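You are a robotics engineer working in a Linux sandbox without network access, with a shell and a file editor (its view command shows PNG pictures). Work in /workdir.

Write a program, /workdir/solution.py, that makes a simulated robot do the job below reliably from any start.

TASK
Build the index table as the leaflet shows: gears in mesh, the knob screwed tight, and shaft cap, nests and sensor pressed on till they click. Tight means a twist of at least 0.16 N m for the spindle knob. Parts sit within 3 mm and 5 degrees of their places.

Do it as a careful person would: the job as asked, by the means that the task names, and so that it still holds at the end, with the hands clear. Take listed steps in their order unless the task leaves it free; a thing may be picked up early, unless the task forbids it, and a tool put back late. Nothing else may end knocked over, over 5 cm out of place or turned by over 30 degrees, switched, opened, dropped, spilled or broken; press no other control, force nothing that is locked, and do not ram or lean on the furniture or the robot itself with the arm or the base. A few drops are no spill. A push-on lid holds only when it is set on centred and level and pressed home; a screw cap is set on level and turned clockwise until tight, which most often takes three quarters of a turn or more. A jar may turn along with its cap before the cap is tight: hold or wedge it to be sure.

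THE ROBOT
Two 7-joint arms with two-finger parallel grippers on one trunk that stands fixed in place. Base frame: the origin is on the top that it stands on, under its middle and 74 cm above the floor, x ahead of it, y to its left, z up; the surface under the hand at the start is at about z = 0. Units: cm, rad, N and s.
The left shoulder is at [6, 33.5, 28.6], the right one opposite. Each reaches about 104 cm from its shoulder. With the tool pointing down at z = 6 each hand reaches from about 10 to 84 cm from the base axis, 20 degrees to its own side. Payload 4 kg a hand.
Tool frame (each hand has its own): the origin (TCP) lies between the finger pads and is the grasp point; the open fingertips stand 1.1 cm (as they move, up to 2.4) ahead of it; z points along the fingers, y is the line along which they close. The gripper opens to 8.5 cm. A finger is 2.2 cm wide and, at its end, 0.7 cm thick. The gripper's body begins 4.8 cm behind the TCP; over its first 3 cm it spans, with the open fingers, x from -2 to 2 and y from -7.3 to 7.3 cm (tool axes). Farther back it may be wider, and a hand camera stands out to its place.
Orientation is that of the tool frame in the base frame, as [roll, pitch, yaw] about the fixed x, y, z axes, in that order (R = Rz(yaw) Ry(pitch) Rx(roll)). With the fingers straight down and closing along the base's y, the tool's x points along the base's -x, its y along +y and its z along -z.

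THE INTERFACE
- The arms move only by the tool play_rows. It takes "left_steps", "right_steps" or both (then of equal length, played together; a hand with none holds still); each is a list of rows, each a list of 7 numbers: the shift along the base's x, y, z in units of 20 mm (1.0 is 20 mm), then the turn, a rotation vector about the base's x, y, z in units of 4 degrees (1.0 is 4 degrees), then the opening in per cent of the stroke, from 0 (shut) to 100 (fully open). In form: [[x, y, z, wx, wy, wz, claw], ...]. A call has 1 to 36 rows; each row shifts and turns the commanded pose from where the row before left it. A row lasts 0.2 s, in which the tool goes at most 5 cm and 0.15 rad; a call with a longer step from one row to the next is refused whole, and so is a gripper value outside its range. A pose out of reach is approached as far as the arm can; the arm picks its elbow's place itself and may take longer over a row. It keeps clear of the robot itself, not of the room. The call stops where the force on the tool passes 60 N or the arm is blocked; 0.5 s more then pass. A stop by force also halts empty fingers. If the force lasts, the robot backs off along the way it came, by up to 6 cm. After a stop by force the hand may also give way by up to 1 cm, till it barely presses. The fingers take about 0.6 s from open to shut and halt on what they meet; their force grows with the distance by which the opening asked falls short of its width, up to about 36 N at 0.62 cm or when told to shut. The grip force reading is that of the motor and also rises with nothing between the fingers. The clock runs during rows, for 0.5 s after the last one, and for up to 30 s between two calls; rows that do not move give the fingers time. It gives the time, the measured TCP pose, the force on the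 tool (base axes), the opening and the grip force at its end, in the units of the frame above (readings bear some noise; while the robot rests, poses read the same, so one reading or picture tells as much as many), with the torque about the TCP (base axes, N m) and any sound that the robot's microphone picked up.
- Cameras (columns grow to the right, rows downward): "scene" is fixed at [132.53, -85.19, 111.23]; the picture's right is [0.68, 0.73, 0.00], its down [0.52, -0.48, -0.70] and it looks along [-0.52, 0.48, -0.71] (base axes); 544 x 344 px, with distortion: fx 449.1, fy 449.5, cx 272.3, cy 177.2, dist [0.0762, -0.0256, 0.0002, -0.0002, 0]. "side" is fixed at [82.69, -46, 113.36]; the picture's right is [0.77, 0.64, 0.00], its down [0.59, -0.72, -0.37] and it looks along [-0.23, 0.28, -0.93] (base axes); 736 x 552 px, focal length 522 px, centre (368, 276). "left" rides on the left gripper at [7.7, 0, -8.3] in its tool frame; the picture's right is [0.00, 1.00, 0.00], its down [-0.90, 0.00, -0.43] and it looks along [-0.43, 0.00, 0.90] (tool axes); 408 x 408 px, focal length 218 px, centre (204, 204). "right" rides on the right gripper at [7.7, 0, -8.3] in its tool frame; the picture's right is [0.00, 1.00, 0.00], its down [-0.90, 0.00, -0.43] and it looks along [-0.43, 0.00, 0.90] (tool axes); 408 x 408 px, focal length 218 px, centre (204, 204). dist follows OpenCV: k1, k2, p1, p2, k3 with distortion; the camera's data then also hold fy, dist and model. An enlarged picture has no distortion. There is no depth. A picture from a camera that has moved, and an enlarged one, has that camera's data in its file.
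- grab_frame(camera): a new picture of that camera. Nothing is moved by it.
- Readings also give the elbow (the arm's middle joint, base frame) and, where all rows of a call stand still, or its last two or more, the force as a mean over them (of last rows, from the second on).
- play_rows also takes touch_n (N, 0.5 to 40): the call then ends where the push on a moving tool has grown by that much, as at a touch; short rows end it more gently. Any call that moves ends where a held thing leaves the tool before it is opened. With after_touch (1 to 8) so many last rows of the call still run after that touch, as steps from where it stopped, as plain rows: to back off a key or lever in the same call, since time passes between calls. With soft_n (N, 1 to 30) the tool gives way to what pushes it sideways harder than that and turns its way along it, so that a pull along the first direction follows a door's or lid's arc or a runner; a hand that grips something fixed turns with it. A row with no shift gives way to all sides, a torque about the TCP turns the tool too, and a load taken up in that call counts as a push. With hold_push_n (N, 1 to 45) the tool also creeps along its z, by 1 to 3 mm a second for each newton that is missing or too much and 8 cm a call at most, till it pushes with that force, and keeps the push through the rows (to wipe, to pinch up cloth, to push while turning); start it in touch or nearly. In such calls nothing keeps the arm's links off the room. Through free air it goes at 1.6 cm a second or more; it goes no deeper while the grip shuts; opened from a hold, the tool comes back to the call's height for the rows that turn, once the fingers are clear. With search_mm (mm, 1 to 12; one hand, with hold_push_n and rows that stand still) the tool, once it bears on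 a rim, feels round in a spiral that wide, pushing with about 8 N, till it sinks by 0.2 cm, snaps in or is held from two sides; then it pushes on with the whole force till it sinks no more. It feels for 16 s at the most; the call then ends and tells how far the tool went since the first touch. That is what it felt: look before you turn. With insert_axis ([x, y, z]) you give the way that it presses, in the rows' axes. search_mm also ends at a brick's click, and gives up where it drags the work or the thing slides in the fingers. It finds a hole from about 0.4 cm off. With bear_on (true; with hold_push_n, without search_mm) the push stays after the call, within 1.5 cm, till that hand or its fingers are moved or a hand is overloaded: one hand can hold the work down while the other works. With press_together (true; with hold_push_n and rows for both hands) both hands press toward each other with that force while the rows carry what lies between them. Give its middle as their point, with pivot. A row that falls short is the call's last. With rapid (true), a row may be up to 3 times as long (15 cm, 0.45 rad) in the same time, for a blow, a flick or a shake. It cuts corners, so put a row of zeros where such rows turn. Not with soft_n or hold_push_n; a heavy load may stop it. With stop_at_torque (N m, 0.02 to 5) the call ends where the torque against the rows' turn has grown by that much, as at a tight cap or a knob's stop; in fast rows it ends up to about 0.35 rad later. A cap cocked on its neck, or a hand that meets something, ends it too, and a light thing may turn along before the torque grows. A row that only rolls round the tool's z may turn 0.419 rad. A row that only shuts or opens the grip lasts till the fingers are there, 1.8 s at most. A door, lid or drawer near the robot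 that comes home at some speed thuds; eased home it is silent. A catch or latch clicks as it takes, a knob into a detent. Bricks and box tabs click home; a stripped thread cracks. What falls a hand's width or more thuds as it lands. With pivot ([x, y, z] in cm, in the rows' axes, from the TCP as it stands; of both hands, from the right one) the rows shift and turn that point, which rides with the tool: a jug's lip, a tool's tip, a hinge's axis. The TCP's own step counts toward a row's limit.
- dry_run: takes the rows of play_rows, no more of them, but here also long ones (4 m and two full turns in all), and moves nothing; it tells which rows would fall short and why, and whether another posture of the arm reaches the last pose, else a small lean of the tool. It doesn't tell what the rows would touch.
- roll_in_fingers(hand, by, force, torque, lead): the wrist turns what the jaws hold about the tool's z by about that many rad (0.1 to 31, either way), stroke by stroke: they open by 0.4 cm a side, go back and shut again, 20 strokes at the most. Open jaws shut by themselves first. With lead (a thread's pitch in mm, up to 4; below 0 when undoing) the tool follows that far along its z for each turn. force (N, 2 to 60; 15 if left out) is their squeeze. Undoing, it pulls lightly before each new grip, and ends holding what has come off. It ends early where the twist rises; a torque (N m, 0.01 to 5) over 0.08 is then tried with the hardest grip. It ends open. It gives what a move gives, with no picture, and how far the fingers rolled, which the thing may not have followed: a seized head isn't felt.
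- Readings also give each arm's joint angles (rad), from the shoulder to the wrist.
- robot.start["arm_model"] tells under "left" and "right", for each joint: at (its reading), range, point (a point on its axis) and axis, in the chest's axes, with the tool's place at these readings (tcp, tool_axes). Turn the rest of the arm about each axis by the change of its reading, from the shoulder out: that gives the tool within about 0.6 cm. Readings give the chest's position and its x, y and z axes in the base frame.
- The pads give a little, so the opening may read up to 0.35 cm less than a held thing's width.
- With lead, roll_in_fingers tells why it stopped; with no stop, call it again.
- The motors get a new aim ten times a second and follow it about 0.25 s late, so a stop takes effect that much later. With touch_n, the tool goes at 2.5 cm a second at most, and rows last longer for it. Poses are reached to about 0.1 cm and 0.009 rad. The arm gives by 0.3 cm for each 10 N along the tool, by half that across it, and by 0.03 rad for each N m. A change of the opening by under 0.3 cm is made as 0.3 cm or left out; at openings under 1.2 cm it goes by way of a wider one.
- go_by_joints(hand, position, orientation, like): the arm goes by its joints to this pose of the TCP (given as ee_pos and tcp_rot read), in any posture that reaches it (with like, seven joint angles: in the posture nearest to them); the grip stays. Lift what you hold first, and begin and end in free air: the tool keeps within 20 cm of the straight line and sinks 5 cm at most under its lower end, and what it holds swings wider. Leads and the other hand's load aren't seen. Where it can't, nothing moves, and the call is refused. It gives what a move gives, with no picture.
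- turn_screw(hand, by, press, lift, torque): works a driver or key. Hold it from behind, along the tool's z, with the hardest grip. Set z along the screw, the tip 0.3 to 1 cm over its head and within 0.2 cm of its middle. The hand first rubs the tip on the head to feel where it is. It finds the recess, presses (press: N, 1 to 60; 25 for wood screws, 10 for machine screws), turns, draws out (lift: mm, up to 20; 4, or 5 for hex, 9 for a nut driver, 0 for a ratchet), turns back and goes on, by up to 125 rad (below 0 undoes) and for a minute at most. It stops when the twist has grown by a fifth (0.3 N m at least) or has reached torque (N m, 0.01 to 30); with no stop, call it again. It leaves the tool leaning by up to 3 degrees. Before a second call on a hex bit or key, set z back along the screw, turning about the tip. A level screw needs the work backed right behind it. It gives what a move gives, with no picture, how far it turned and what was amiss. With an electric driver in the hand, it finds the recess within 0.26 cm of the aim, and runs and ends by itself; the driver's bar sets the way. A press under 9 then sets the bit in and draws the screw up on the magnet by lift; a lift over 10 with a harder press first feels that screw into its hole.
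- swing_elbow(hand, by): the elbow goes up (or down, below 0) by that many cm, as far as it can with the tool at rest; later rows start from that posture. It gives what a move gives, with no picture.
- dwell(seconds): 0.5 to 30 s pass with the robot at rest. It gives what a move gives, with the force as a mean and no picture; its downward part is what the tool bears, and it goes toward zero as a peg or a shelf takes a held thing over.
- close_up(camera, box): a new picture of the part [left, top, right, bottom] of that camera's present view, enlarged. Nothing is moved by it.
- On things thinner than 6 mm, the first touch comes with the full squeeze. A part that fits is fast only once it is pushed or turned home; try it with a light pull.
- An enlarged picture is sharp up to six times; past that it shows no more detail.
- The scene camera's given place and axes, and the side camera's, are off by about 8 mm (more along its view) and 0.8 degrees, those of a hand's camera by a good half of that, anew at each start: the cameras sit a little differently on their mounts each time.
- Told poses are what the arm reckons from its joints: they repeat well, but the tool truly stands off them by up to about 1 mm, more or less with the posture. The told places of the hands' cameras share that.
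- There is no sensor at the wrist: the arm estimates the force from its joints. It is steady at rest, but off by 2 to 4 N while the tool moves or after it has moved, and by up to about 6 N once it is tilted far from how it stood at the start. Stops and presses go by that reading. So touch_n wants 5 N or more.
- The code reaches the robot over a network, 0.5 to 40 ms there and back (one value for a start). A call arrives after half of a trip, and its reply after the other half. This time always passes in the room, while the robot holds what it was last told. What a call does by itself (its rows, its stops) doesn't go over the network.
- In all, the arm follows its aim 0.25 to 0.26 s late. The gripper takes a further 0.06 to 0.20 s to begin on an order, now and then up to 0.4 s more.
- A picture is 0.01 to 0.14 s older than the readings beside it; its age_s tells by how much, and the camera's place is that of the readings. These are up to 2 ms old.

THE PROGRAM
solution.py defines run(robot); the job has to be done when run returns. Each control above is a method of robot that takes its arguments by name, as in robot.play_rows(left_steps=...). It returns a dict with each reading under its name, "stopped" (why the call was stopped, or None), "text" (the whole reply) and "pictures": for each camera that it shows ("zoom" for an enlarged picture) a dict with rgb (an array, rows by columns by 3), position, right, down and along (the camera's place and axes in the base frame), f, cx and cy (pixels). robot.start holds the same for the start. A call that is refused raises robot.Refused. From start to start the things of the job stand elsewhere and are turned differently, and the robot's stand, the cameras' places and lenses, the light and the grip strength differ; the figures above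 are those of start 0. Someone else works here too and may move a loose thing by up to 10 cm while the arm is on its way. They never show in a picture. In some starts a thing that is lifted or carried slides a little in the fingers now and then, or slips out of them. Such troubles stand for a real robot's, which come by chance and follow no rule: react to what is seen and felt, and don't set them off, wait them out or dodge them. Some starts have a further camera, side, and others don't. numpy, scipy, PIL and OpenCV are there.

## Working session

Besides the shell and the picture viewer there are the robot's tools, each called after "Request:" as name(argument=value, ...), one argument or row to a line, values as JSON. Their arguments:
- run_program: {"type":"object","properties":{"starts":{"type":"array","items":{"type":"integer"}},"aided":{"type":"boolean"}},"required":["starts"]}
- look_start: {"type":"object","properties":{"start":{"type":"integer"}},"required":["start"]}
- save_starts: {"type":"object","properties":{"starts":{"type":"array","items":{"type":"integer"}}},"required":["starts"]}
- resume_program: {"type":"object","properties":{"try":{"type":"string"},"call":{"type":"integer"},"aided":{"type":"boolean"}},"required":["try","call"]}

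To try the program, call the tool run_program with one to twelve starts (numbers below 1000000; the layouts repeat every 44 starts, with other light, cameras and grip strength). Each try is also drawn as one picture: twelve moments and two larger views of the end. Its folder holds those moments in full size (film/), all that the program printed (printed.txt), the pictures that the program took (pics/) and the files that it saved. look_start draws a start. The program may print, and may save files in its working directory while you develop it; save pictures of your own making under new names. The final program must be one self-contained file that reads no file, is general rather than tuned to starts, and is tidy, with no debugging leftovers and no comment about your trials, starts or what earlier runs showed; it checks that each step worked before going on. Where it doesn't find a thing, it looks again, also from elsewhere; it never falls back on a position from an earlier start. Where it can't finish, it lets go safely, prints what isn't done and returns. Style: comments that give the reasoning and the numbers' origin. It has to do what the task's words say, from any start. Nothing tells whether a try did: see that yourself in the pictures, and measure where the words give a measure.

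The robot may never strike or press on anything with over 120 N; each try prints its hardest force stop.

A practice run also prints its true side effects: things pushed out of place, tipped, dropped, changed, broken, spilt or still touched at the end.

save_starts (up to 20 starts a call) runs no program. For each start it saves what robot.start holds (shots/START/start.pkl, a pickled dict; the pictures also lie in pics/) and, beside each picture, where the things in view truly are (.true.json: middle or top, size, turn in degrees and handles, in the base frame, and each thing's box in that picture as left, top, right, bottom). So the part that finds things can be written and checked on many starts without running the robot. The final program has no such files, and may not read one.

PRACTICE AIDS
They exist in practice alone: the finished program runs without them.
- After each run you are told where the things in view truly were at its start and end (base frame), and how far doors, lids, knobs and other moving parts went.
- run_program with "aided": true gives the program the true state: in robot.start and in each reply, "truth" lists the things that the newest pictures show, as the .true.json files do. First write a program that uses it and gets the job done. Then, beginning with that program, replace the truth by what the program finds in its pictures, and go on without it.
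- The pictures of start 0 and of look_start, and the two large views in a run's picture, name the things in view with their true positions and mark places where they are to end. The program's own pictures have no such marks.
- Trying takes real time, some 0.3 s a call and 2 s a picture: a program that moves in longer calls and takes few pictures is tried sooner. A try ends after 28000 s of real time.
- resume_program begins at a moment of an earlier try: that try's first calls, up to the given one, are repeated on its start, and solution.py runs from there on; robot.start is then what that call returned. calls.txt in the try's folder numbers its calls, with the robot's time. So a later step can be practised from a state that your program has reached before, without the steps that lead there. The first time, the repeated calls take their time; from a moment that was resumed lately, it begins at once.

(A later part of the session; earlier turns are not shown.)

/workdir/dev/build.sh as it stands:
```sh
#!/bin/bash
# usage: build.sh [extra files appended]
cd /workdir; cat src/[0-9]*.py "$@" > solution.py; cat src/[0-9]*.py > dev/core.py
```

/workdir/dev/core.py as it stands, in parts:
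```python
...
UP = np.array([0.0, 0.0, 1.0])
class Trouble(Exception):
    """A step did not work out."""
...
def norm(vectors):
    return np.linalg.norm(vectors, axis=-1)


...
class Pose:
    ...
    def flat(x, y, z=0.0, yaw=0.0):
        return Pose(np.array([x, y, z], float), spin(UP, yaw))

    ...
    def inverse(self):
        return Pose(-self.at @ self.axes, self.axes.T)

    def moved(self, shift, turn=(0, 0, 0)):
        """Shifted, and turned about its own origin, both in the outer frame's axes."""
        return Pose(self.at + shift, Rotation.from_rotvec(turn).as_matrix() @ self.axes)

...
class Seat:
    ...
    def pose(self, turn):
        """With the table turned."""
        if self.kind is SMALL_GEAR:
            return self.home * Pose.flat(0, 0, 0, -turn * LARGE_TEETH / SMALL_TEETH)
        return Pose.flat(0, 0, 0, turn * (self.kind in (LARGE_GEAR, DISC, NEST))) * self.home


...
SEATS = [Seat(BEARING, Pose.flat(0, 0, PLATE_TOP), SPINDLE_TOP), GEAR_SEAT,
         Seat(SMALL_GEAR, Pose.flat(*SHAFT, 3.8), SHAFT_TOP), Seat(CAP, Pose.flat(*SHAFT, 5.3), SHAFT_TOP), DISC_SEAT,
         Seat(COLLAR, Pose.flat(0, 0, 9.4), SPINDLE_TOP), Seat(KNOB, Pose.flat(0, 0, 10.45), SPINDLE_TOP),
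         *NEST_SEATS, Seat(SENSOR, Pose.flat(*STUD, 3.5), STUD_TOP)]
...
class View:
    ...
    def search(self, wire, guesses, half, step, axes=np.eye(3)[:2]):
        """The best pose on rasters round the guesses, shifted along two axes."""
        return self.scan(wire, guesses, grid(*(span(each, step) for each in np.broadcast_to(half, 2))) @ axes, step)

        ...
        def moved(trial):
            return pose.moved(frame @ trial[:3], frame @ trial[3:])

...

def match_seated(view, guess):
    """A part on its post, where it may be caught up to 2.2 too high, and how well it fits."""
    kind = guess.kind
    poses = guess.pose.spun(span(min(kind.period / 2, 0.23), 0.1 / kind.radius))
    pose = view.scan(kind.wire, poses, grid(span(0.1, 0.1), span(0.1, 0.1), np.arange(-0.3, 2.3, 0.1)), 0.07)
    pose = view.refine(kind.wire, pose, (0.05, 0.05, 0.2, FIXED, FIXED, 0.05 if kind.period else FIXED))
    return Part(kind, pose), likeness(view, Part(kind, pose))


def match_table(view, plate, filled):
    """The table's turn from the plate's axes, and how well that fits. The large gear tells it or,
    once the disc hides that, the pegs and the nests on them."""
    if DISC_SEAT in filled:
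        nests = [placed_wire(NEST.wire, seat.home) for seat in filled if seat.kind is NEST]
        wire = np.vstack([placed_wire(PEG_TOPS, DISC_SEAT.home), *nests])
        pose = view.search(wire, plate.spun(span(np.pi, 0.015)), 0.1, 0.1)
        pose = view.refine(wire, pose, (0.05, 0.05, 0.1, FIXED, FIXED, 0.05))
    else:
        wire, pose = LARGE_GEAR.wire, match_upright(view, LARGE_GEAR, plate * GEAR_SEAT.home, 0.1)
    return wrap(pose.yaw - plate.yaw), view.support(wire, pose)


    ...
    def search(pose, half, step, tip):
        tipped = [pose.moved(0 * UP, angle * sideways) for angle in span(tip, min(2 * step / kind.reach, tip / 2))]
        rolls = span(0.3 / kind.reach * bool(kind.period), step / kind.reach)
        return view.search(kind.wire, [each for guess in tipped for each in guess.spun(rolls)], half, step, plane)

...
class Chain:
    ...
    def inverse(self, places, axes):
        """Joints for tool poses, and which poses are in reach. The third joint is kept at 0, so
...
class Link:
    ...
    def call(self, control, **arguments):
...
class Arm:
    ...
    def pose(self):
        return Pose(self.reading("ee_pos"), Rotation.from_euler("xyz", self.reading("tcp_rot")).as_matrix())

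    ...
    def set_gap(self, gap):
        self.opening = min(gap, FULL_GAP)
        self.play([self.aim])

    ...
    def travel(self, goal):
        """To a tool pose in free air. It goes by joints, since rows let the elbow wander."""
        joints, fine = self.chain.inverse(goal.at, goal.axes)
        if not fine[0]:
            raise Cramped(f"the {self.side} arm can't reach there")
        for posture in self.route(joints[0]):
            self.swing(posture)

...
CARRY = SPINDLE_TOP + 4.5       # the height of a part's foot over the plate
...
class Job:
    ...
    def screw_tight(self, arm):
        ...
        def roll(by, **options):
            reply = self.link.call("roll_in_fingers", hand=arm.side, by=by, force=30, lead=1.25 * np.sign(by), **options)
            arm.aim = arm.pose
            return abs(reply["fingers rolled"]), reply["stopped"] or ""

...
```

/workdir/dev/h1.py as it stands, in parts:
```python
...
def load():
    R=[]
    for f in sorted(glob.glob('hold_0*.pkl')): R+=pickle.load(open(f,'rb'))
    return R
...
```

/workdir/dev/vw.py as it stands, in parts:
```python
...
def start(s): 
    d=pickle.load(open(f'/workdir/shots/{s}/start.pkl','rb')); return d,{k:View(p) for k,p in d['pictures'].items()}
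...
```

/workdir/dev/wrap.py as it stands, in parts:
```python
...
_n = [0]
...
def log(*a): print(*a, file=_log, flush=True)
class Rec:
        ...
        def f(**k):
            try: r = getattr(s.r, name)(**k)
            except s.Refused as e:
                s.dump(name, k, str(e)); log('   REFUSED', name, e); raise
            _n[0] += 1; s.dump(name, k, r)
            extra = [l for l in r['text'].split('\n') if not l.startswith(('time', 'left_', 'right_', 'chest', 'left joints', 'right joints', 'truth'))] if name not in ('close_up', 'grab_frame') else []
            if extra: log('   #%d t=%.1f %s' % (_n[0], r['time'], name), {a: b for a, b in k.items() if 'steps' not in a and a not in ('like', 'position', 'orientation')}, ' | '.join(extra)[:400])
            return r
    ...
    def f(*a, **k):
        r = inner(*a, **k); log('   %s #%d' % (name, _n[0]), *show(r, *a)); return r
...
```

Request:
run_program(
  starts=[116,117,118,119,120,121],
)

```text
start 116: the program ran to its end; ended at 788 s after 336 calls; force stops 0; side effects: none; picture: runs/019_start116/film.png
truly, at the start (base frame, cm): bearing middle [21.8, -40.4, 0.5], turned 173.0 degrees; large gear middle [55.8, -35.9, 2.6], turned -100.0 degrees; small gear middle [21.4, -26.1, 0.7], turned 77.0 degrees; index disc middle [23.4, 1.2, 1.2], turned -129.0 degrees; collar middle [53.4, -22.0, 0.5], turned -116.0 degrees; shaft cap middle [45.8, -43.4, 0.7], turned -104.0 degrees; spindle knob middle [70.8, -42.7, 1.0], turned 40.0 degrees; position sensor middle [56.1, -54.9, 2.3], turned 127.0 degrees; workpiece nest middle [14.2, 9.7, 0.9], turned -79.0 degrees; workpiece nest middle [6.5, -14.2, 0.9], turned -39.0 degrees; workpiece nest middle [13.9, -9.2, 0.9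], turned 177.0 degrees; workpiece nest middle [8.8, 4.5, 0.9], turned 35.0 degrees; leaflet middle [56.1, 0.2, 13.3], turned -37.0 degrees
truly, at the end (base frame, cm): bearing middle [33.2, -20.5, 3.5], turned -134.0 degrees; large gear middle [33.2, -20.5, 6.6], turned -44.0 degrees; small gear middle [38.5, -25.7, 4.5], turned -23.0 degrees; index disc middle [33.2, -20.5, 8.2], turned -135.0 degrees; collar middle [33.2, -20.5, 9.8], turned -72.0 degrees; shaft cap middle [38.4, -25.7, 6.0], turned -74.0 degrees; spindle knob middle [33.2, -20.5, 11.5], turned 73.0 degrees; position sensor middle [23.7, -19.4, 5.9], turned -83.0 degrees; workpiece nest middle [36.9, -16.7, 8.7], turned -133.0 degrees; workpiece nest middle [29.5, -24.3, 8.7], turned -94.0 degrees; workpiece nest middle [29.4, -16.8, 8.7], turned -169.0 degrees; workpiece nest middle [37.0, -24.2, 8.7], turned -18.0 degrees; leaflet middle [56.1, 0.2, 13.3], turned -37.0 degrees
The index table is built.
real 1099 cpu 55 rss 216

start 117: the program ran to its end; ended at 810 s after 341 calls; force stops 0; side effects: none; picture: runs/019_start117/film.png
truly, at the start (base frame, cm): bearing middle [36.8, 0.6, 0.5], turned 115.0 degrees; large gear middle [21.5, -3.4, 2.6], turned 152.0 degrees; small gear middle [14.9, -19.9, 0.7], turned 66.0 degrees; index disc middle [58.0, 38.7, 1.2], turned -52.0 degrees; collar middle [28.1, 5.2, 0.5], turned 153.0 degrees; shaft cap middle [5.0, 14.4, 0.7], turned -126.0 degrees; spindle knob middle [17.3, 20.2, 1.0], turned -48.0 degrees; position sensor middle [7.1, 24.2, 2.3], turned 29.0 degrees; workpiece nest middle [55.2, 60.2, 0.9], turned -105.0 degrees; workpiece nest middle [49.4, 17.8, 0.9], turned -67.0 degrees; workpiece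 nest middle [73.9, 45.3, 0.9], turned 140.0 degrees; workpiece nest middle [29.5, 41.5, 0.9], turned -1.0 degrees; leaflet middle [54.5, -3.9, 13.3], turned -131.0 degrees
truly, at the end (base frame, cm): bearing middle [36.0, 23.3, 3.5], turned -178.0 degrees; large gear middle [36.0, 23.4, 6.6], turned -136.0 degrees; small gear middle [30.9, 18.1, 4.5], turned 157.0 degrees; index disc middle [36.0, 23.4, 8.2], turned -45.0 degrees; collar middle [36.0, 23.3, 9.8], turned -108.0 degrees; shaft cap middle [30.9, 18.2, 6.0], turned 159.0 degrees; spindle knob middle [36.1, 23.3, 11.5], turned -8.0 degrees; position sensor middle [37.1, 32.9, 5.9], turned -76.0 degrees; workpiece nest middle [39.8, 27.1, 8.7], turned -133.0 degrees; workpiece nest middle [32.3, 27.1, 8.7], turned -43.0 degrees; workpiece nest middle [32.2, 19.6, 8.7], turned 132.0 degrees; workpiece nest middle [39.7, 19.6, 8.7], turned -38.0 degrees
The index table is built.
real 1131 cpu 64 rss 218

start 118: the program ran to its end; ended at 827 s after 372 calls; force stops 0; side effects: none; picture: runs/019_start118/film.png
truly, at the start (base frame, cm): bearing middle [42.1, -38.5, 0.5], turned 63.0 degrees; large gear middle [64.9, -37.0, 2.6], turned 144.0 degrees; small gear middle [53.5, -28.6, 0.7], turned 61.0 degrees; index disc middle [27.1, -1.6, 1.2], turned 31.0 degrees; collar middle [29.3, -38.6, 0.5], turned -37.0 degrees; shaft cap middle [47.7, -11.6, 0.7], turned -119.0 degrees; spindle knob middle [50.2, -18.5, 1.0], turned -180.0 degrees; position sensor middle [49.4, -37.9, 2.3], turned 32.0 degrees; workpiece nest middle [-1.3, -13.1, 0.9], turned 130.0 degrees; workpiece nest middle [14.4, 11.7, 0.9], turned -74.0 degrees; workpiece nest middle [14.5, -21.2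, 0.9], turned 49.0 degrees; workpiece nest middle [17.7, -30.7, 0.9], turned -174.0 degrees; leaflet middle [58.1, -2.0, 13.3], turned -44.0 degrees
truly, at the end (base frame, cm): bearing middle [33.2, -20.5, 3.5], turned 126.0 degrees; large gear middle [33.3, -20.6, 6.6], turned 137.0 degrees; small gear middle [38.4, -25.7, 4.5], turned 22.0 degrees; index disc middle [33.3, -20.6, 8.2], turned -45.0 degrees; collar middle [33.3, -20.5, 9.8], turned -57.0 degrees; shaft cap middle [38.4, -25.7, 6.0], turned -179.0 degrees; spindle knob middle [33.2, -20.5, 11.5], turned 143.0 degrees; position sensor middle [23.7, -19.4, 5.9], turned -163.0 degrees; workpiece nest middle [29.5, -24.3, 8.7], turned 142.0 degrees; workpiece nest middle [37.0, -24.3, 8.7], turned -147.0 degrees; workpiece nest middle [37.0, -16.8, 8.7], turned -82.0 degrees; workpiece nest middle [29.5, -16.8, 8.7], turned 124.0 degrees; leaflet middle [58.1, -2.0, 13.3], turned -44.0 degrees
The index table is built.
real 1086 cpu 53 rss 216

start 119: the program ran to its end; ended at 992 s after 426 calls; force stops 0; side effects: none; picture: runs/019_start119/film.png
truly, at the start (base frame, cm): bearing middle [14.8, 21.3, 0.5], turned -126.0 degrees; large gear middle [38.0, -14.3, 2.6], turned -62.0 degrees; small gear middle [7.4, 15.3, 0.7], turned 0.0 degrees; index disc middle [37.0, 42.6, 1.2], turned -95.0 degrees; collar middle [24.7, 1.2, 0.5], turned -32.0 degrees; shaft cap middle [22.8, -9.8, 0.7], turned 141.0 degrees; spindle knob middle [15.4, 5.9, 1.0], turned 21.0 degrees; position sensor middle [21.6, -18.2, 2.3], turned 96.0 degrees; workpiece nest middle [10.6, 58.5, 0.9], turned -98.0 degrees; workpiece nest middle [45.1, 58.4, 0.9], turned 99.0 degrees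; workpiece nest middle [18.7, 36.7, 0.9], turned 44.0 degrees; workpiece nest middle [20.0, 59.9, 0.9], turned 98.0 degrees; leaflet middle [60.1, 25.3, 13.3], turned -96.0 degrees
truly, at the end (base frame, cm): bearing middle [29.0, 22.0, 3.5], turned -36.0 degrees; large gear middle [29.0, 21.9, 6.6], turned 1.0 degrees; small gear middle [29.0, 14.6, 4.5], turned 60.0 degrees; index disc middle [29.0, 21.9, 8.2], turned 180.0 degrees; collar middle [29.0, 22.0, 9.8], turned 1.0 degrees; shaft cap middle [29.0, 14.7, 6.0], turned 156.0 degrees; spindle knob middle [29.0, 22.0, 11.5], turned 22.0 degrees; position sensor middle [23.0, 29.5, 5.9], turned 5.0 degrees; workpiece nest middle [29.0, 16.6, 8.7], turned -153.0 degrees; workpiece nest middle [29.0, 27.2, 8.7], turned 33.0 degrees; workpiece nest middle [34.3, 21.9, 8.7], turned -68.0 degrees; workpiece nest middle [23.7, 21.9, 8.7], turned 1.0 degrees
The index table is built.
real 1370 cpu 67 rss 216

start 120: the program ran to its end; ended at 823 s after 356 calls; force stops 0; side effects: none; picture: runs/019_start120/film.png
truly, at the start (base frame, cm): bearing middle [25.1, 0.5, 0.5], turned 47.0 degrees; large gear middle [37.0, -16.7, 2.6], turned -33.0 degrees; small gear middle [14.5, 9.9, 0.7], turned -166.0 degrees; index disc middle [35.3, 44.9, 1.2], turned -177.0 degrees; collar middle [41.1, -5.2, 0.5], turned 179.0 degrees; shaft cap middle [37.8, 6.9, 0.7], turned 52.0 degrees; spindle knob middle [15.5, 19.6, 1.0], turned -88.0 degrees; position sensor middle [18.6, -15.9, 2.3], turned 154.0 degrees; workpiece nest middle [16.4, 30.0, 0.9], turned 161.0 degrees; workpiece nest middle [19.0, 37.4, 0.9], turned -40.0 degrees; workpiece nest middle [25.9, 67.0, 0.9], turned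 76.0 degrees; workpiece nest middle [38.5, 66.9, 0.9], turned 62.0 degrees; leaflet middle [56.3, 11.9, 13.3], turned -90.0 degrees
truly, at the end (base frame, cm): bearing middle [29.0, 22.0, 3.5], turned 66.0 degrees; large gear middle [29.0, 22.0, 6.6], turned -3.0 degrees; small gear middle [29.0, 14.7, 4.5], turned -79.0 degrees; index disc middle [29.0, 22.0, 8.2], turned 180.0 degrees; collar middle [29.0, 22.0, 9.8], turned -156.0 degrees; shaft cap middle [29.0, 14.7, 6.0], turned 12.0 degrees; spindle knob middle [29.0, 22.0, 11.5], turned -43.0 degrees; position sensor middle [23.0, 29.5, 5.9], turned -57.0 degrees; workpiece nest middle [23.7, 22.0, 8.7], turned 132.0 degrees; workpiece nest middle [29.1, 27.3, 8.7], turned -138.0 degrees; workpiece nest middle [29.0, 16.7, 8.7], turned -30.0 degrees; workpiece nest middle [34.3, 22.0, 8.7], turned -6.0 degrees
The index table is built.
real 1098 cpu 55 rss 218

start 121: the program ran to its end; ended at 1048 s after 462 calls; force stops 0; side effects: none; picture: runs/019_start121/film.png
truly, at the start (base frame, cm): bearing middle [3.5, -70.1, 0.5], turned -55.0 degrees; large gear middle [9.2, -57.4, 2.6], turned 88.0 degrees; small gear middle [22.4, -66.5, 0.7], turned 53.0 degrees; index disc middle [27.0, -1.1, 1.2], turned 90.0 degrees; collar middle [28.9, -38.8, 0.5], turned -47.0 degrees; shaft cap middle [25.5, -47.5, 0.7], turned -147.0 degrees; spindle knob middle [33.9, -65.0, 1.0], turned -6.0 degrees; position sensor middle [40.2, -49.4, 2.3], turned -121.0 degrees; workpiece nest middle [7.4, -19.7, 0.9], turned 85.0 degrees; workpiece nest middle [6.1, 10.6, 0.9], turned -165.0 degrees; workpiece nest middle [34.3, 12.6, 0.9], turned -86.0 degrees; workpiece nest middle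 [1.6, -11.0, 0.9], turned 96.0 degrees; leaflet middle [50.0, -25.0, 13.3], turned -92.0 degrees
truly, at the end (base frame, cm): bearing middle [24.0, -23.0, 3.5], turned 73.0 degrees; large gear middle [24.0, -22.9, 6.6], turned -93.0 degrees; small gear middle [24.0, -30.4, 4.5], turned 78.0 degrees; index disc middle [24.0, -22.9, 8.2], turned 90.0 degrees; collar middle [24.0, -23.0, 9.8], turned 106.0 degrees; shaft cap middle [24.0, -30.3, 6.0], turned -153.0 degrees; spindle knob middle [24.0, -23.0, 11.5], turned 102.0 degrees; position sensor middle [18.0, -15.5, 5.9], turned 59.0 degrees; workpiece nest middle [24.0, -28.2, 8.7], turned -13.0 degrees; workpiece nest middle [18.7, -23.0, 8.7], turned -173.0 degrees; workpiece nest middle [24.0, -17.6, 8.7], turned -107.0 degrees; workpiece nest middle [29.3, -22.9, 8.7], turned 157.0 degrees
The index table is built.
real 1418 cpu 63 rss 216
```

```bash
cd /workdir; cat > dev/sum.py <<'EOF'
"""sum.py RUNDIR... : the unusual lines of each try's dev.txt"""
import sys,re,os
for d in sys.argv[1:]:
    print('==',os.path.basename(d.rstrip('/')), open(d+'/printed.txt').read().replace('\n',' | ')[:200] if os.path.exists(d+'/printed.txt') else '')
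    step='';last=None;n=0; turns=[]
    for l in open(d+'/dev.txt'):
        l=l.rstrip()
        if l.startswith('STEP'): step=l[5:]; continue
        if 'blob' in l or 'nearer' in l or 'changed by as much' in l and 'heard' not in l: continue
        if re.search(r'heard: snap$|torque asked for$|home True|down ',l): continue
        if 'hold #' in l:
            v=[float(x) for x in re.findall(r'-?\d+\.\d*',l.split('[',1)[1])]
            if max(map(abs,v[:3]))<.25 and max(map(abs,v[3:6]))<1.5: continue
        if 'match_seated' in l:
            v=[float(x) for x in re.findall(r'-?\d+\.\d*',l.split('[',1)[1])]
            if max(map(abs,v[:3]))<.2 and v[3]>.7: continue
        if 'match_table' in l:
            v=[float(x) for x in re.findall(r'-?\d+\.\d+',l)]
            turns.append('%.1f(%.2f)'%tuple(v)); continue
        if '   peg' in l: continue
        if 'fingers rolled' in l and 'stopped' not in l: continue
        l=re.sub(r"\{.*?\}",'',l); l=re.sub(r'\s+',' ',l)
        print('  [%s]%s'%(step.replace('position ','').replace('spindle ',''),l[:int(os.environ.get('W',170))]))
    print('  table',*turns)
EOF
python dev/sum.py runs/019_*
```

```text
== 019_start116 The index table is built. | real 1099 cpu 55 rss 216 | 
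  [] find_plate #0 1.65
  [] find_leaflet #0 1.41 [55.97 -0.09 0. ] -35
  [large gear t 151.9] match_seated #100 [-0.07 -0.05 -0.22] fit 0.86
  [nest t 593.4] #249 t=625.6 play_rows the left tool went since the first touch: [0.12, 0.14, -0.44] | stopped in row 3 (left hand): it sank and bears again, or is held from two sides; 
  table -0.2(0.84) -0.2(0.88) -0.2(0.86) 0.0(0.95) 0.0(0.95) 0.1(0.86) -0.5(0.89) -0.5(0.81) 1.8(0.76) 2.9(0.84) 2.9(0.85) 2.9(0.82) 0.2(0.89)
== 019_start117 The index table is built. | real 1131 cpu 64 rss 218 | 
  [] find_plate #0 1.70
  [] find_leaflet #0 1.58 [53.91 -3.19 0. ] -131
  [large gear t 119.5] match_seated #83 [-0.07 0.01 -0.21] fit 0.80
  [index disc t 226.8] TROUBLE the hand was stopped at the index disc
  [index disc t 250.0] TROUBLE the index disc isn't where it was
  [nest t 656.2] #283 t=685.5 play_rows the left tool went since the first touch: [-0.3, 0.04, -0.28] | stopped in row 3 (left hand): it sank and bears again, or is held from two sides; 
  table -0.3(0.78) -0.4(0.66) -0.3(0.86) -0.4(1.00) -0.4(0.88) -0.4(0.97) -2.5(0.88) -2.8(0.89) -2.2(0.87) -3.5(0.75) -3.6(0.78) -3.6(0.74) -0.3(0.85)
== 019_start118 The index table is built. | real 1086 cpu 53 rss 216 | 
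  [] find_plate #0 1.51
  [] find_leaflet #0 1.72 [58.38 -0.62 0. ] -48
  [collar t 261.3] hold #155 left [-0.03 -0. -0.29] [-0.05 0.33 0. ] gap 3.07
  [collar t 261.3] TROUBLE the collar can't be set on as it is held
  [nest t 563.6] #233 t=584.7 play_rows stopped in row 5 (right hand): the held thing left the tool; the commanded pose is now the measured one
  [nest t 563.6] TROUBLE the right hand was stopped on its way up
  table -0.2(0.85) -0.2(0.88) -0.2(0.82) -0.1(0.89) -0.1(0.91) -0.1(0.80) -0.3(0.83) 3.6(0.78) 4.7(0.84) 2.9(0.81) 4.6(0.81) 4.5(0.84) 4.5(0.82) -0.1(0.73)
== 019_start119 The index table is built. | real 1370 cpu 67 rss 216 | 
  [] find_plate #0 1.66
  [] find_leaflet #0 1.80 [60.88 26.11 0. ] -95
  [bearing t 79.7] #55 t=111.6 go_by_joints heard: thud | stopped (right hand): the held thing left the tool; the commanded pose is now the measured one
  [bearing t 79.7] TROUBLE the right arm was stopped on its way: stopped (right hand): the held thing left the tool; the commanded pose is now the measured one
  [large gear t 140.2] match_seated #90 [-0.01 -0.02 -0.21] fit 0.83
  [knob t 292.0] hold #171 right [ 0.06 -0.02 0.01] [-0.15 -2.4 0.01] gap 3.17
  [nest t 501.8] #188 t=520.8 play_rows stopped in row 5 (left hand): the held thing left the tool; the commanded pose is now the measured one
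  [nest t 501.8] TROUBLE the left hand was stopped on its way up
  [nest t 523.6] hold #204 left [-0.03 -0.07 -0.42] [-0.06 -0.44 0. ] gap 3.91
  [nest t 523.6] TROUBLE the nest can't be set on as it is held
  [nest t 696.7] #292 t=708.9 go_by_joints heard: thud | stopped (left hand): the held thing left the tool; the commanded pose is now the measured one
  [nest t 696.7] TROUBLE the left arm was stopped on its way: stopped (left hand): the held thing left the tool; the commanded pose is now the measured one
  [nest t 711.0] match_seated #297 [-0.01 0.13 -0.3 ] fit 0.00
  [nest t 711.0] match_seated #299 [ 0.08 -0.03 -0.17] fit 0.00
  [nest t 711.0] match_seated #301 [ 0.1 0.06 -0.13] fit 0.00
  [nest t 711.0] match_seated #303 [-0.12 -0.1 2.03] fit 0.15
  [nest t 711.0] REFUSED go_by_joints it found no way there; nothing moved
  [nest t 711.0] #315 t=759.1 go_by_joints stopped (left hand): the held thing left the tool; the commanded pose is now the measured one
  [nest t 711.0] TROUBLE the left arm was stopped on its way: stopped (left hand): the held thing left the tool; the commanded pose is now the measured one
  [nest t 761.3] #334 t=802.9 play_rows the left tool went since the first touch: [0.19, -0.02, -0.16]
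  table 0.2(0.83) 0.2(0.89) 0.1(0.85) -0.1(0.89) -0.1(0.95) -0.1(0.92) -0.1(0.86) -0.9(0.86) -1.6(0.89) -1.5(0.85) 1.1(0.88) 2.5(0.87) 2.6(0.87) 2.5(0.88) -0.1(0.90)
== 019_start120 The index table is built. | real 1098 cpu 55 rss 218 | 
  [] find_plate #0 1.70
  [] find_leaflet #0 1.23 [56.37 10.95 0. ] -88
  [bearing t 80.8] TROUBLE the fingers didn't get the bearing
  [large gear t 121.1] #77 t=133.1 play_rows stopped in row 5 (left hand): the held thing left the tool; the commanded pose is now the measured one
  [large gear t 121.1] TROUBLE the left hand was stopped on its way up
  [large gear t 136.0] #89 t=145.8 play_rows stopped in row 5 (left hand): the held thing left the tool; the commanded pose is now the measured one
  [large gear t 136.0] TROUBLE the left hand was stopped on its way up
  [large gear t 148.7] match_seated #110 [-0.02 0.05 -0.23] fit 0.86
  [shaft cap t 218.3] match_seated #145 [ 0. -0.05 -0.21] fit 0.91
  [index disc t 247.5] match_seated #163 [-0.03 0.08 -0.2 ] fit 0.83
  table -0.1(0.80) 0.0(0.63) -0.1(0.76) 0.0(0.97) 0.0(0.95) 0.0(0.84) -0.0(0.89) -1.1(0.86) -3.7(0.75) -5.7(0.81) -5.7(0.73) -5.7(0.71) -0.2(0.84)
== 019_start121 The index table is built. | real 1418 cpu 63 rss 216 | 
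  [] find_plate #0 1.53
  [] find_leaflet #0 1.92 [ 50. -25. 0.] -92
  [bearing t 147.8] TROUBLE the fingers didn't get the bearing
  [large gear t 233.0] match_seated #149 [ 0.04 0.05 -0.21] fit 0.89
  [index disc t 408.2] #234 t=438.8 play_rows the left tool went since the first touch: [-0.16, 0.08, -1.85] | stopped in row 3 (left hand): it sank and bears again, or is held from two sides;
  [collar t 473.1] #266 t=510.2 play_rows the left tool went since the first touch: [-0.05, 0.13, 0.0] | stopped in row 3 (left hand): it sank and bears again, or is held from two sides; t
  table 0.1(0.80) -0.1(0.88) -8.3(0.81) -9.6(0.89) -9.6(0.94) -9.6(0.88) -10.6(0.88) -10.5(0.91) -8.4(0.75) -7.3(0.73) -7.3(0.88) -7.3(0.87) 0.1(0.89)
```

```bash
cd /workdir; grep -n -B12 -A8 "didn't get" runs/019_start120/dev.txt | cut -c1-200; echo; grep -n -B8 -A8 "didn't get" runs/019_start121/dev.txt | cut -c1-200; echo;  grep -n -B8 -A12 "was stopped at" runs/019_start117/dev.txt | cut -c1-220; cat dev/mont.py dev/calls.py
```

```text
6-  blob #31 yellow [40.92 -3.97] w 3.5 -> ('collar', array([41.1 , -5.02]), np.float64(-0.0), 0)
7-  blob #32 grey [25.13  0.85] w 3.1 -> ('bearing', array([25.05,  0.6 ]), np.float64(0.0), 0)
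8-  blob #33 grey [15.   19.19] w 2.9 -> ('spindle knob', array([15.39, 19.59]), np.float64(0.0), 0)
9-  blob #34 yellow [13.78 10.29] w 2.7 -> ('small gear', array([14.46,  9.96]), np.float64(14.2), 0)
10-  blob #35 grey [ 9.31 30.13] w 1.7 -> None
11-  blob #36 blue [37.98  6.58] w 1.5 -> ('shaft cap', array([37.78,  7.  ]), np.float64(0.0), 0)
12-  blob #39 grey [38.38 67.08] w 4.8 -> ('nest', array([38.29, 66.96]), np.float64(-0.0), 0)
13-  blob #40 grey [25.64 67.22] w 4.8 -> ('nest', array([25.72, 67.03]), np.float64(-0.0), 0)
14-  blob #43 grey [ 37.02 -16.61] w 11.6 -> ('large gear', array([ 37.05, -16.56]), np.float64(57.2), 0)
15-  blob #44 teal [ 17.72 -16.47] w 2.6 -> ('position sensor', array([ 18.63, -15.86]), np.float64(0.0), 0)
16-  blob #44 grey [47.14 33.22] w 1.1 -> None
17-STEP bearing t 80.8
18:  TROUBLE the fingers didn't get the bearing
19-STEP bearing t 95.8
20-  blob #55 grey [24.98 -6.56] w 4.2 -> ('bearing', array([24.87, -6.52]), np.float64(-0.0), 0)
21-   hold #65 left [-0.01 -0.03  0.02] [ 0.18 -0.03 -0.  ] gap 3.59
22-   match_seated #70 [-0.05 -0.01 -0.01] fit 0.81
23-STEP large gear t 121.1
24-   #77 t=133.1 play_rows {} stopped in row 5 (left hand): the held thing left the tool; the commanded pose is now the measured one
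25-  TROUBLE the left hand was stopped on its way up
26-STEP large gear t 136.0

20-  blob #55 grey [58.21  3.22] w 1.7 -> None
21-  blob #58 grey [ 7.87 28.63] w 2.2 -> None
22-  blob #60 grey [ 61.19 -20.45] w 1.1 -> None
23-  blob #64 grey [  6.32 -55.02] w 10.1 -> ('large gear', array([  9.16, -57.04]), np.float64(-1.7), 0)
24-  blob #68 yellow [ 22.52 -66.45] w 4.6 -> ('small gear', array([ 22.38, -66.51]), np.float64(1.6), 0)
25-STEP bearing t 113.6
26-   #81 t=145.4 play_rows {'touch_n': 6} stopped in row 11 (right hand): the force on the tool changed by as much as was asked; the commanded pose now lies on the row's line, as far along as the too
27-STEP bearing t 147.8
28:  TROUBLE the fingers didn't get the bearing
29-STEP bearing t 168.5
30-  blob #97 grey [41.96  1.15] w 3.9 -> ('bearing', array([41.79,  1.2 ]), np.float64(0.0), 0)
31-   hold #108 left [-0.   -0.01  0.03] [-0.31  0.06  0.01] gap 3.6
32-   match_seated #113 [0.02 0.02 0.  ] fit 0.79
33-STEP large gear t 195.9
34-  blob #118 grey [  2.43 -36.4 ] w 1.9 -> None
35-   #127 t=230.6 play_rows {'touch_n': 6} stopped in row 11 (right hand): the force on the tool changed by as much as was asked; the commanded pose now lies on the row's line, as far along as the to
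36-STEP large gear t 233.0

29-STEP shaft cap t 179.8
30-   hold #114 right [-0.02 -0.   -0.09] [-0.57  0.29  0.01] gap 1.8
31-   #116 t=220.0 play_rows {'touch_n': 7} stopped in row 7 (right hand): the force on the tool changed by as much as was asked; the commanded pose now lies on the row's line, as far along as the tool got
32-   #117 t=222.1 play_rows {'hold_push_n': 16, 'insert_axis': [0, 0, -1]} heard: snap
33-   match_table #121 -0.3 fit 0.86
34-   match_seated #122 [-0.   -0.05 -0.12] fit 0.98
35-STEP index disc t 226.8
36-   #130 t=248.7 play_rows {'touch_n': 10} stopped in row 18 (left hand): the force on the tool changed by as much as was asked; the commanded pose now lies on the row's line, as far along as the tool got
37:  TROUBLE the hand was stopped at the index disc
38-STEP index disc t 250.0
39-  TROUBLE the index disc isn't where it was
40-STEP index disc t 255.0
41-  blob #138 red [57.31 44.42] w 14.7 -> ('index disc', array([56.26, 43.7 ]), np.float64(41.2), 0)
42-   hold #148 left [ 0.01 -0.08  0.06] [ 0.   -0.05  0.05] gap 4.2
43-   match_table #153 -0.4 fit 1.00
44-   match_seated #154 [ 0.02  0.01 -0.18] fit 0.88
45-STEP collar t 281.2
46-   hold #164 left [-0.09 -0.09 -0.02] [-0.09  0.15  0.  ] gap 3.16
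47-   match_table #169 -0.4 fit 0.88
48-   match_seated #170 [-0.03  0.01 -0.04] fit 0.80
49-STEP spindle knob t 308.5
"""mont.py cols size RUN:call ... -> a.png"""
import sys,cv2,numpy as np
from replay import records,decode
cols,S=int(sys.argv[1]),int(sys.argv[2]); cache={}; ims=[]
for a in sys.argv[3:]:
    run,i=a.split(':')
    if run not in cache: cache[run]=[x for x in records('../runs/'+run) if not isinstance(x[2],str)]
    p=list(decode(cache[run][int(i)][2])['pictures'].values())[0]
    im=cv2.resize((255*(p['rgb'][...,::-1]/255)**.6).astype(np.uint8),(S,S),interpolation=cv2.INTER_AREA); cv2.putText(im,a[4:].replace('start',''),(3,14),0,.5,(0,255,255),1); ims.append(im)
while len(ims)%cols: ims.append(0*ims[0])
cv2.imwrite('a.png',np.vstack([np.hstack(ims[i:i+cols]) for i in range(0,len(ims),cols)]))
import sys,numpy as np
from replay import records
np.set_printoptions(precision=2,suppress=True,linewidth=200)
L=records('../runs/'+sys.argv[1]); L=[x for x in L if not isinstance(x[2],str)]
for i in range(int(sys.argv[2]),int(sys.argv[3])+1):
    n,k,r=L[i]; s=k.get('hand') or k.get('camera') or ('left' if 'left_steps' in k else 'right'); rows=k.get(s+'_steps',[])
    print(i,n[:6],s[0],len(rows) or '',rows and round(rows[-1][6]) or '',r.get('time'),r.get(s+'_ee_pos'),r.get(s+'_tcp_rot'),r.get(s+'_finger_gap'),r.get(s+'_grip_force'),r.get(s+'_wrist_force'),(r['stopped'] or '')[:30])
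```

View /workdir/runs/019_start121/film.png

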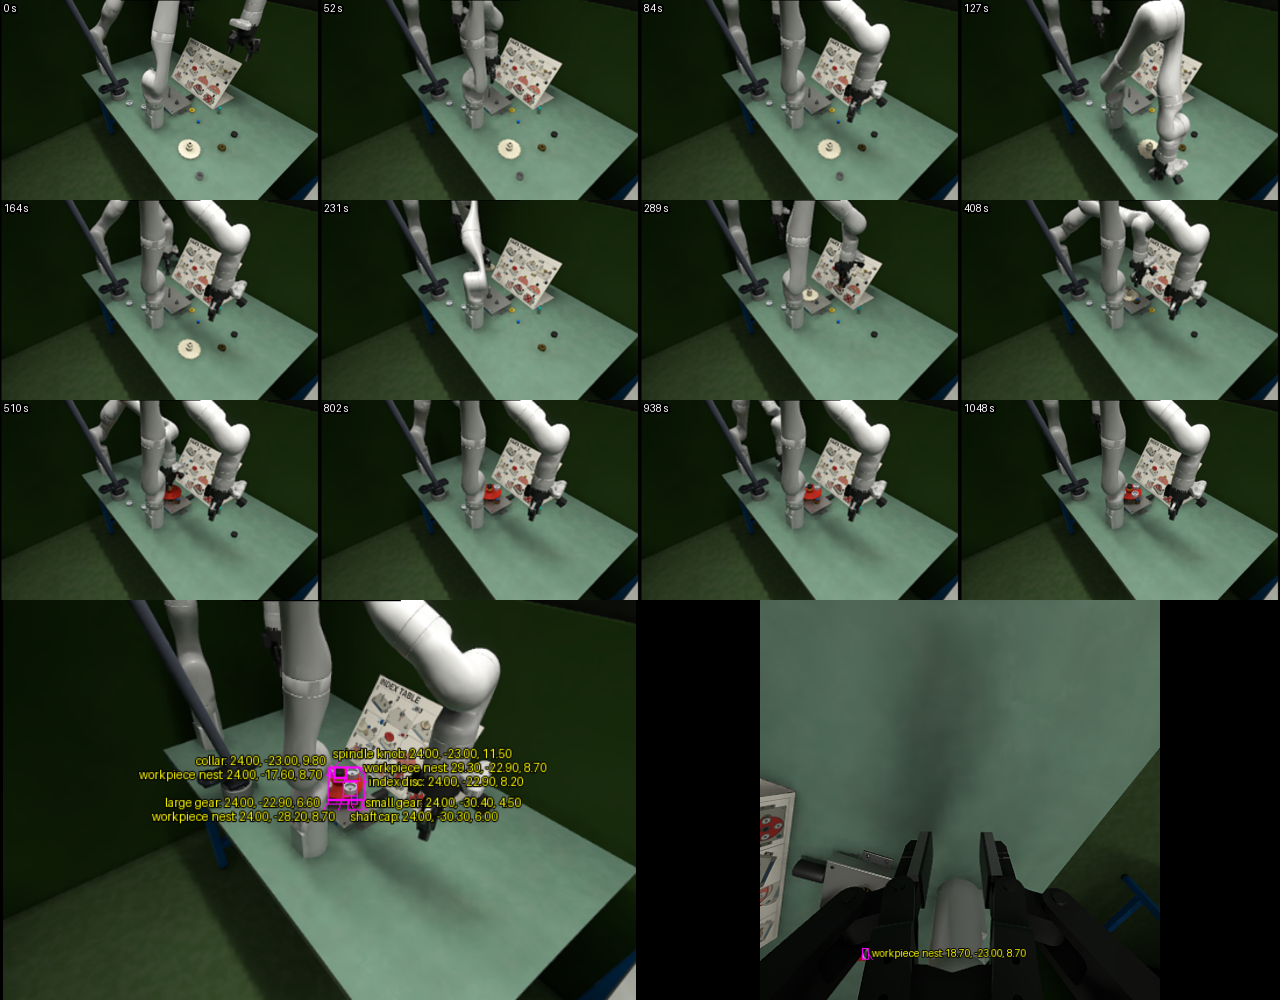

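```bash
cd /workdir; ls dev; cat dev/x5.py; cat dev/replay.py; sed -n 1,400p runs/019_start116/dev.txt | grep -n "STEP" ; head -5 runs/019_start116/calls.txt
```

```text
a.png
acc.py
b.png
build.sh
c1.py
c2.py
cal.pkl
cal.py
cal2.py
calls.py
core.py
draw
draw_011_start44
draw_011_start52
draw_011_start65
draw_011_start83
e.py
ed.py
f0.txt
f1.txt
fake.py
g1.py
g2.py
g3.py
g4.py
geo.py
grab.py
h1.py
h2.py
h3.py
hold_010_start3.pkl
hold_011_start44.pkl
hold_011_start52.pkl
hold_011_start56.pkl
hold_011_start57.pkl
hold_011_start61.pkl
hold_011_start64.pkl
hold_011_start65.pkl
hold_011_start69.pkl
hold_011_start83.pkl
hold_011_start84.pkl
hold_data.py
id_014_start1.pkl
id_014_start26.pkl
id_014_start3.pkl
id_014_start8.pkl
k1.py
k2.py
kin0.py
lib0.py
map.py
mont.py
p
pic.py
pl.py
plates.pkl
q1.py
q2.py
q3.py
q4.py
q5.py
replay.py
sc.py
sc.txt
sheet.png
sheet.py
show.sh
slips.py
sum.py
t1.py
t2.py
t3.py
t4.py
tile.py
tr.py
tr2.py
truth.py
undef.py
vw.py
w4.py
w5.py
w6.py
why.py
why2.py
why3.py
wrap.py
x005.pkl
x006.pkl
x1.py
x2.py
x3.py
x4.py
x4m.py
x5.py
x6.py
x7.py


# ======== dev: upsets some parts first, then does the job
_tips_back = tips_back
def upset(job, kind, flip):
    global tips_back
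    def plan(part, foot_side):
        best = (-np.inf, None)
        for lean, arm in product((0.8, -0.8, 0.64, -0.96), job.arms):
            q = Part(kind, part.pose * Pose(kind.height * UP, spin((0, 1, 0), np.pi))) if foot_side else part
            job.bench.loose = [p for p in job.bench.loose if p is not part]
            w, g = best_stand(arm, q, lean); job.bench.loose.append(part)
            if w > best[0]: best = (w, (arm, g, lean))
        if best[0] < 0.3: return None
        arm, g, lean = best[1]; held = Part(kind, g.pose.inverse() * part.pose)
        spot = job.free_spot(arm, held, lean - np.sign(lean) * ON_SIDE, [arm])
        return spot and (arm, g, spot)
    def move(part, arm, g, spot):
        job.use(arm).set_gap(kind.width + OPEN_BY); arm.approach(g)
        seen, fit = match_part(arm.zoom(part.middle, kind.reach + 1), part, 0.8)
        log('UPSET look #%d' % _n[0], kind.name, round(part.tilt, 1), 'fit %.2f' % fit, seen.spot - part.spot, seen.pose.yaw - part.pose.yaw)
        if fit > .5:
            held = g.pose.inverse() * part.pose; part.pose = kind.resting(seen.spot, seen.pose.yaw if part.tilt else part.pose.yaw, part.tilt); g.pose = part.pose * held.inverse()
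        arm.line(g.pose, 0.5, touch_n=10); job.bench.forget(part); arm.set_gap(0)
        arm.held = Part(kind, arm.pose.inverse() * part.pose); arm.held.pose.at[1] = 0
        log('   gap', arm.gap); arm.back_out(); job.put_down(arm, spot); part = job.bench.loose[-1]
        seen, fit = match_part(arm.zoom(part.middle, kind.reach + 1), part, 0.8)
        log('UPSET after #%d' % _n[0], kind.name, round(part.tilt, 1), 'fit %.2f' % fit, seen.spot - part.spot, seen.pose.yaw - part.pose.yaw)
        if fit > .5: part.pose = seen.pose
        return part
    tips_back = lambda part, lean: abs(lean) > 0.6
    try:
        for part in job.bench.loose_of(kind):
            p = plan(part, False)
            if p: break
        else: return log('UPSET impossible', kind.name)
        part = move(part, *p)
        p = flip and plan(part, True)
        if p: part = move(part, *p)
        return part
    except Trouble as t: log('UPSET trouble', t); job.recover()
    finally: tips_back = _tips_back
def build(self):
    self.find_bench(); self.calibrate(); self.search(KINDS)
    flip = int(self.link.robot.start['left_ee_pos'][0] * 100) % 2
    log('FLIP', flip)
    parts = [upset(self, k, f) for k, f in ((CAP, flip), (KNOB, 1 - flip), (NEST, flip), (SENSOR, 0), ([COLLAR, BEARING][flip], 1))]
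    for seat in self.seats():
        for p in parts:
            if p and p.kind is seat.kind and p in self.bench.loose: self.bench.forget(p); self.lost_at = p.spot
        if not self.step(seat): log('NOT DONE', seat.kind.name); break
    self.recover(); self.active.park()
Job.build = build
"""replay.py RUNDIR : runs the current solution.py against a recorded try (pictures drawn to dev/draw)."""
import sys,os,pickle,cv2,runpy,shutil,numpy as np
def records(d):
    out=[]
    with open(d+'/log.pkl','rb') as f:
        while True:
            try: out.append(pickle.load(f))
            except EOFError: return out
def decode(r):
    r=dict(r); r['pictures']={c:{**p,'rgb':cv2.imdecode(p['rgb'],1)} for c,p in r['pictures'].items()}; return r
class End(BaseException): pass
class Robot:
    class Refused(Exception): pass
    def __init__(s,d): s.log=records(d); s.start=decode(s.log[0][2]); s.i=0
    def __getattr__(s,name):
        def f(**k):
            s.i+=1
            if s.i>=len(s.log): raise End('end of log')
            n,a,r=s.log[s.i]
            if n!=name: raise End(f'diverged at {s.i}: {name} instead of {n}')
            if isinstance(r,str): raise s.Refused(r)
            return decode(r)
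        return f
if __name__=='__main__':
    os.environ['REPLAY']='1'
    if 'NODRAW' not in os.environ:
        D=os.environ['DRAW']=os.environ.get('DRAWDIR','/workdir/dev/draw'); shutil.rmtree(D,True); os.makedirs(D)
    try: runpy.run_path(sys.argv[2] if len(sys.argv)>2 else '/workdir/solution.py')['run'](Robot(sys.argv[1]))
    except End as e: print(e)
17:STEP bearing t 87.1
19:STEP bearing t 120.9
22:STEP large gear t 151.9
27:STEP small gear t 187.2
31:STEP shaft cap t 230.8
37:STEP index disc t 264.8
42:STEP collar t 292.8
46:STEP spindle knob t 317.2
54:STEP nest t 525.5
61:STEP nest t 558.8
68:STEP nest t 593.4
76:STEP nest t 634.8
78:STEP nest t 672.6
84:STEP position sensor t 700.5
86:STEP position sensor t 726.8
92:STEP straighten t 766.0
94:STEP straighten t 782.6
1 13.7 s go_by_joints
2 16.0 s go_by_joints
3 19.0 s go_by_joints
4 19.0 s close_up
5 20.0 s close_up
```

```bash
cd /workdir; cat > dev/x8.py <<'EOF'


# ======== dev: lets some parts fall over the machine, then goes on
_set_on = Job.set_on
_state = {}
def _truth(self, name):
    r = self.link.call('grab_frame', camera='scene'); out = [t for t in r.get('truth') or [] if name in str(t.get('name'))]
    r = self.link.call('grab_frame', camera=self.active.side); out += [t for t in r.get('truth') or [] if name in str(t.get('name'))]
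    for t in out[:8]: log('   TRUTH', self.bench.plate.inverse()(t['middle']) if 'middle' in t else '', {k: v for k, v in t.items() if k not in ('box', 'handles', 'middle', 'name')})
def set_on(self, arm, seat, turn):
    if not _state:
        rng = _state['rng'] = np.random.default_rng(int(abs(self.link.robot.start['left_ee_pos'][0]) * 100))
        _state['todo'] = set(rng.choice([0, 2, 3, 5, 6, 7, 9, 11, 1, 4], 3, replace=False, p=np.array([1]*8 + [.4, .4]) / 8.8))
        log('DROPS', sorted(_state['todo']))
    k, rng = SEATS.index(seat), _state['rng']
    if k not in _state['todo']: return _set_on(self, arm, seat, turn)
    _state['todo'].remove(k)
    place = arm.plate * seat.pose(self.bench.turn) * Pose.flat(0, 0, 0, turn)
    way = (arm.pose.at - place.at) * (1, 1, 0); off = rng.choice([0, 2.5, 5, 8, 11]); way *= off / norm(way)
    try: arm.travel(place.moved((CARRY - seat.home.at[2]) * UP + way) * arm.held.pose.inverse())
    except Trouble: return _set_on(self, arm, seat, turn)
    arm.set_gap(seat.kind.width + 2); self.link.call('dwell', seconds=1.5); arm.set_gap(0)
    log('DROP #%d' % _n[0], seat.kind.name, 'off', off, 'at', self.bench.plate.inverse()(place.at + way)[:2]); _truth(self, seat.kind.name)
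    raise Trouble('dropped')
Job.set_on = set_on
EOF
dev/build.sh dev/wrap.py dev/x8.py; python - <<'EOF'
import json,glob
f=glob.glob('/workdir/shots/0/**/*.true.json',recursive=True)[0]; print(f); print(str(json.load(open(f)))[:500])
EOF
```

```text
/workdir/shots/0/pics/000_side.true.json
{'time_s': 0.0, 'things': [{'name': 'bearing', 'centre': [46.6, 6.5, 0.5], 'size': [3.6, 3.6, 1.0], 'yaw': 147.0, 'tilt': 0, 'foot_top_z': [0.0, 1.0], 'box': [389, 196, 404, 211]}, {'name': 'large gear', 'centre': [99.9, -21.5, 2.6], 'size': [11.5, 11.5, 5.1], 'yaw': 61.0, 'tilt': 0, 'foot_top_z': [0.0, 5.1], 'box': [486, 412, 543, 471]}, {'name': 'small gear', 'centre': [77.9, -16.0, 0.7], 'size': [4.0, 3.9, 1.4], 'yaw': 22.0, 'tilt': 0, 'foot_top_z': [0.0, 1.4], 'box': [435, 343, 454, 363]}, {
```

```bash
cd /workdir; python - <<'EOF'
import re
s=open('dev/x8.py').read()
a=s.index('def _truth'); b=s.index('def set_on')
s=s[:a]+'''def _truth(self, name):
    out = {}
    for cam in ('scene', self.active.side):
        t = self.link.call('grab_frame', camera=cam).get('truth') or []
        for t in (t.get('things', []) if isinstance(t, dict) else t):
            if isinstance(t, dict) and name in str(t.get('name')) and 'centre' in t: out[tuple(t['centre'])] = t
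    for c, t in out.items(): log('   TRUTH', self.bench.plate.inverse()(c), 'tilt', t.get('tilt'))
'''+s[b:]
open('dev/x8.py','w').write(s)
EOF
dev/build.sh dev/wrap.py dev/x8.py
```

```text
(no output)
```

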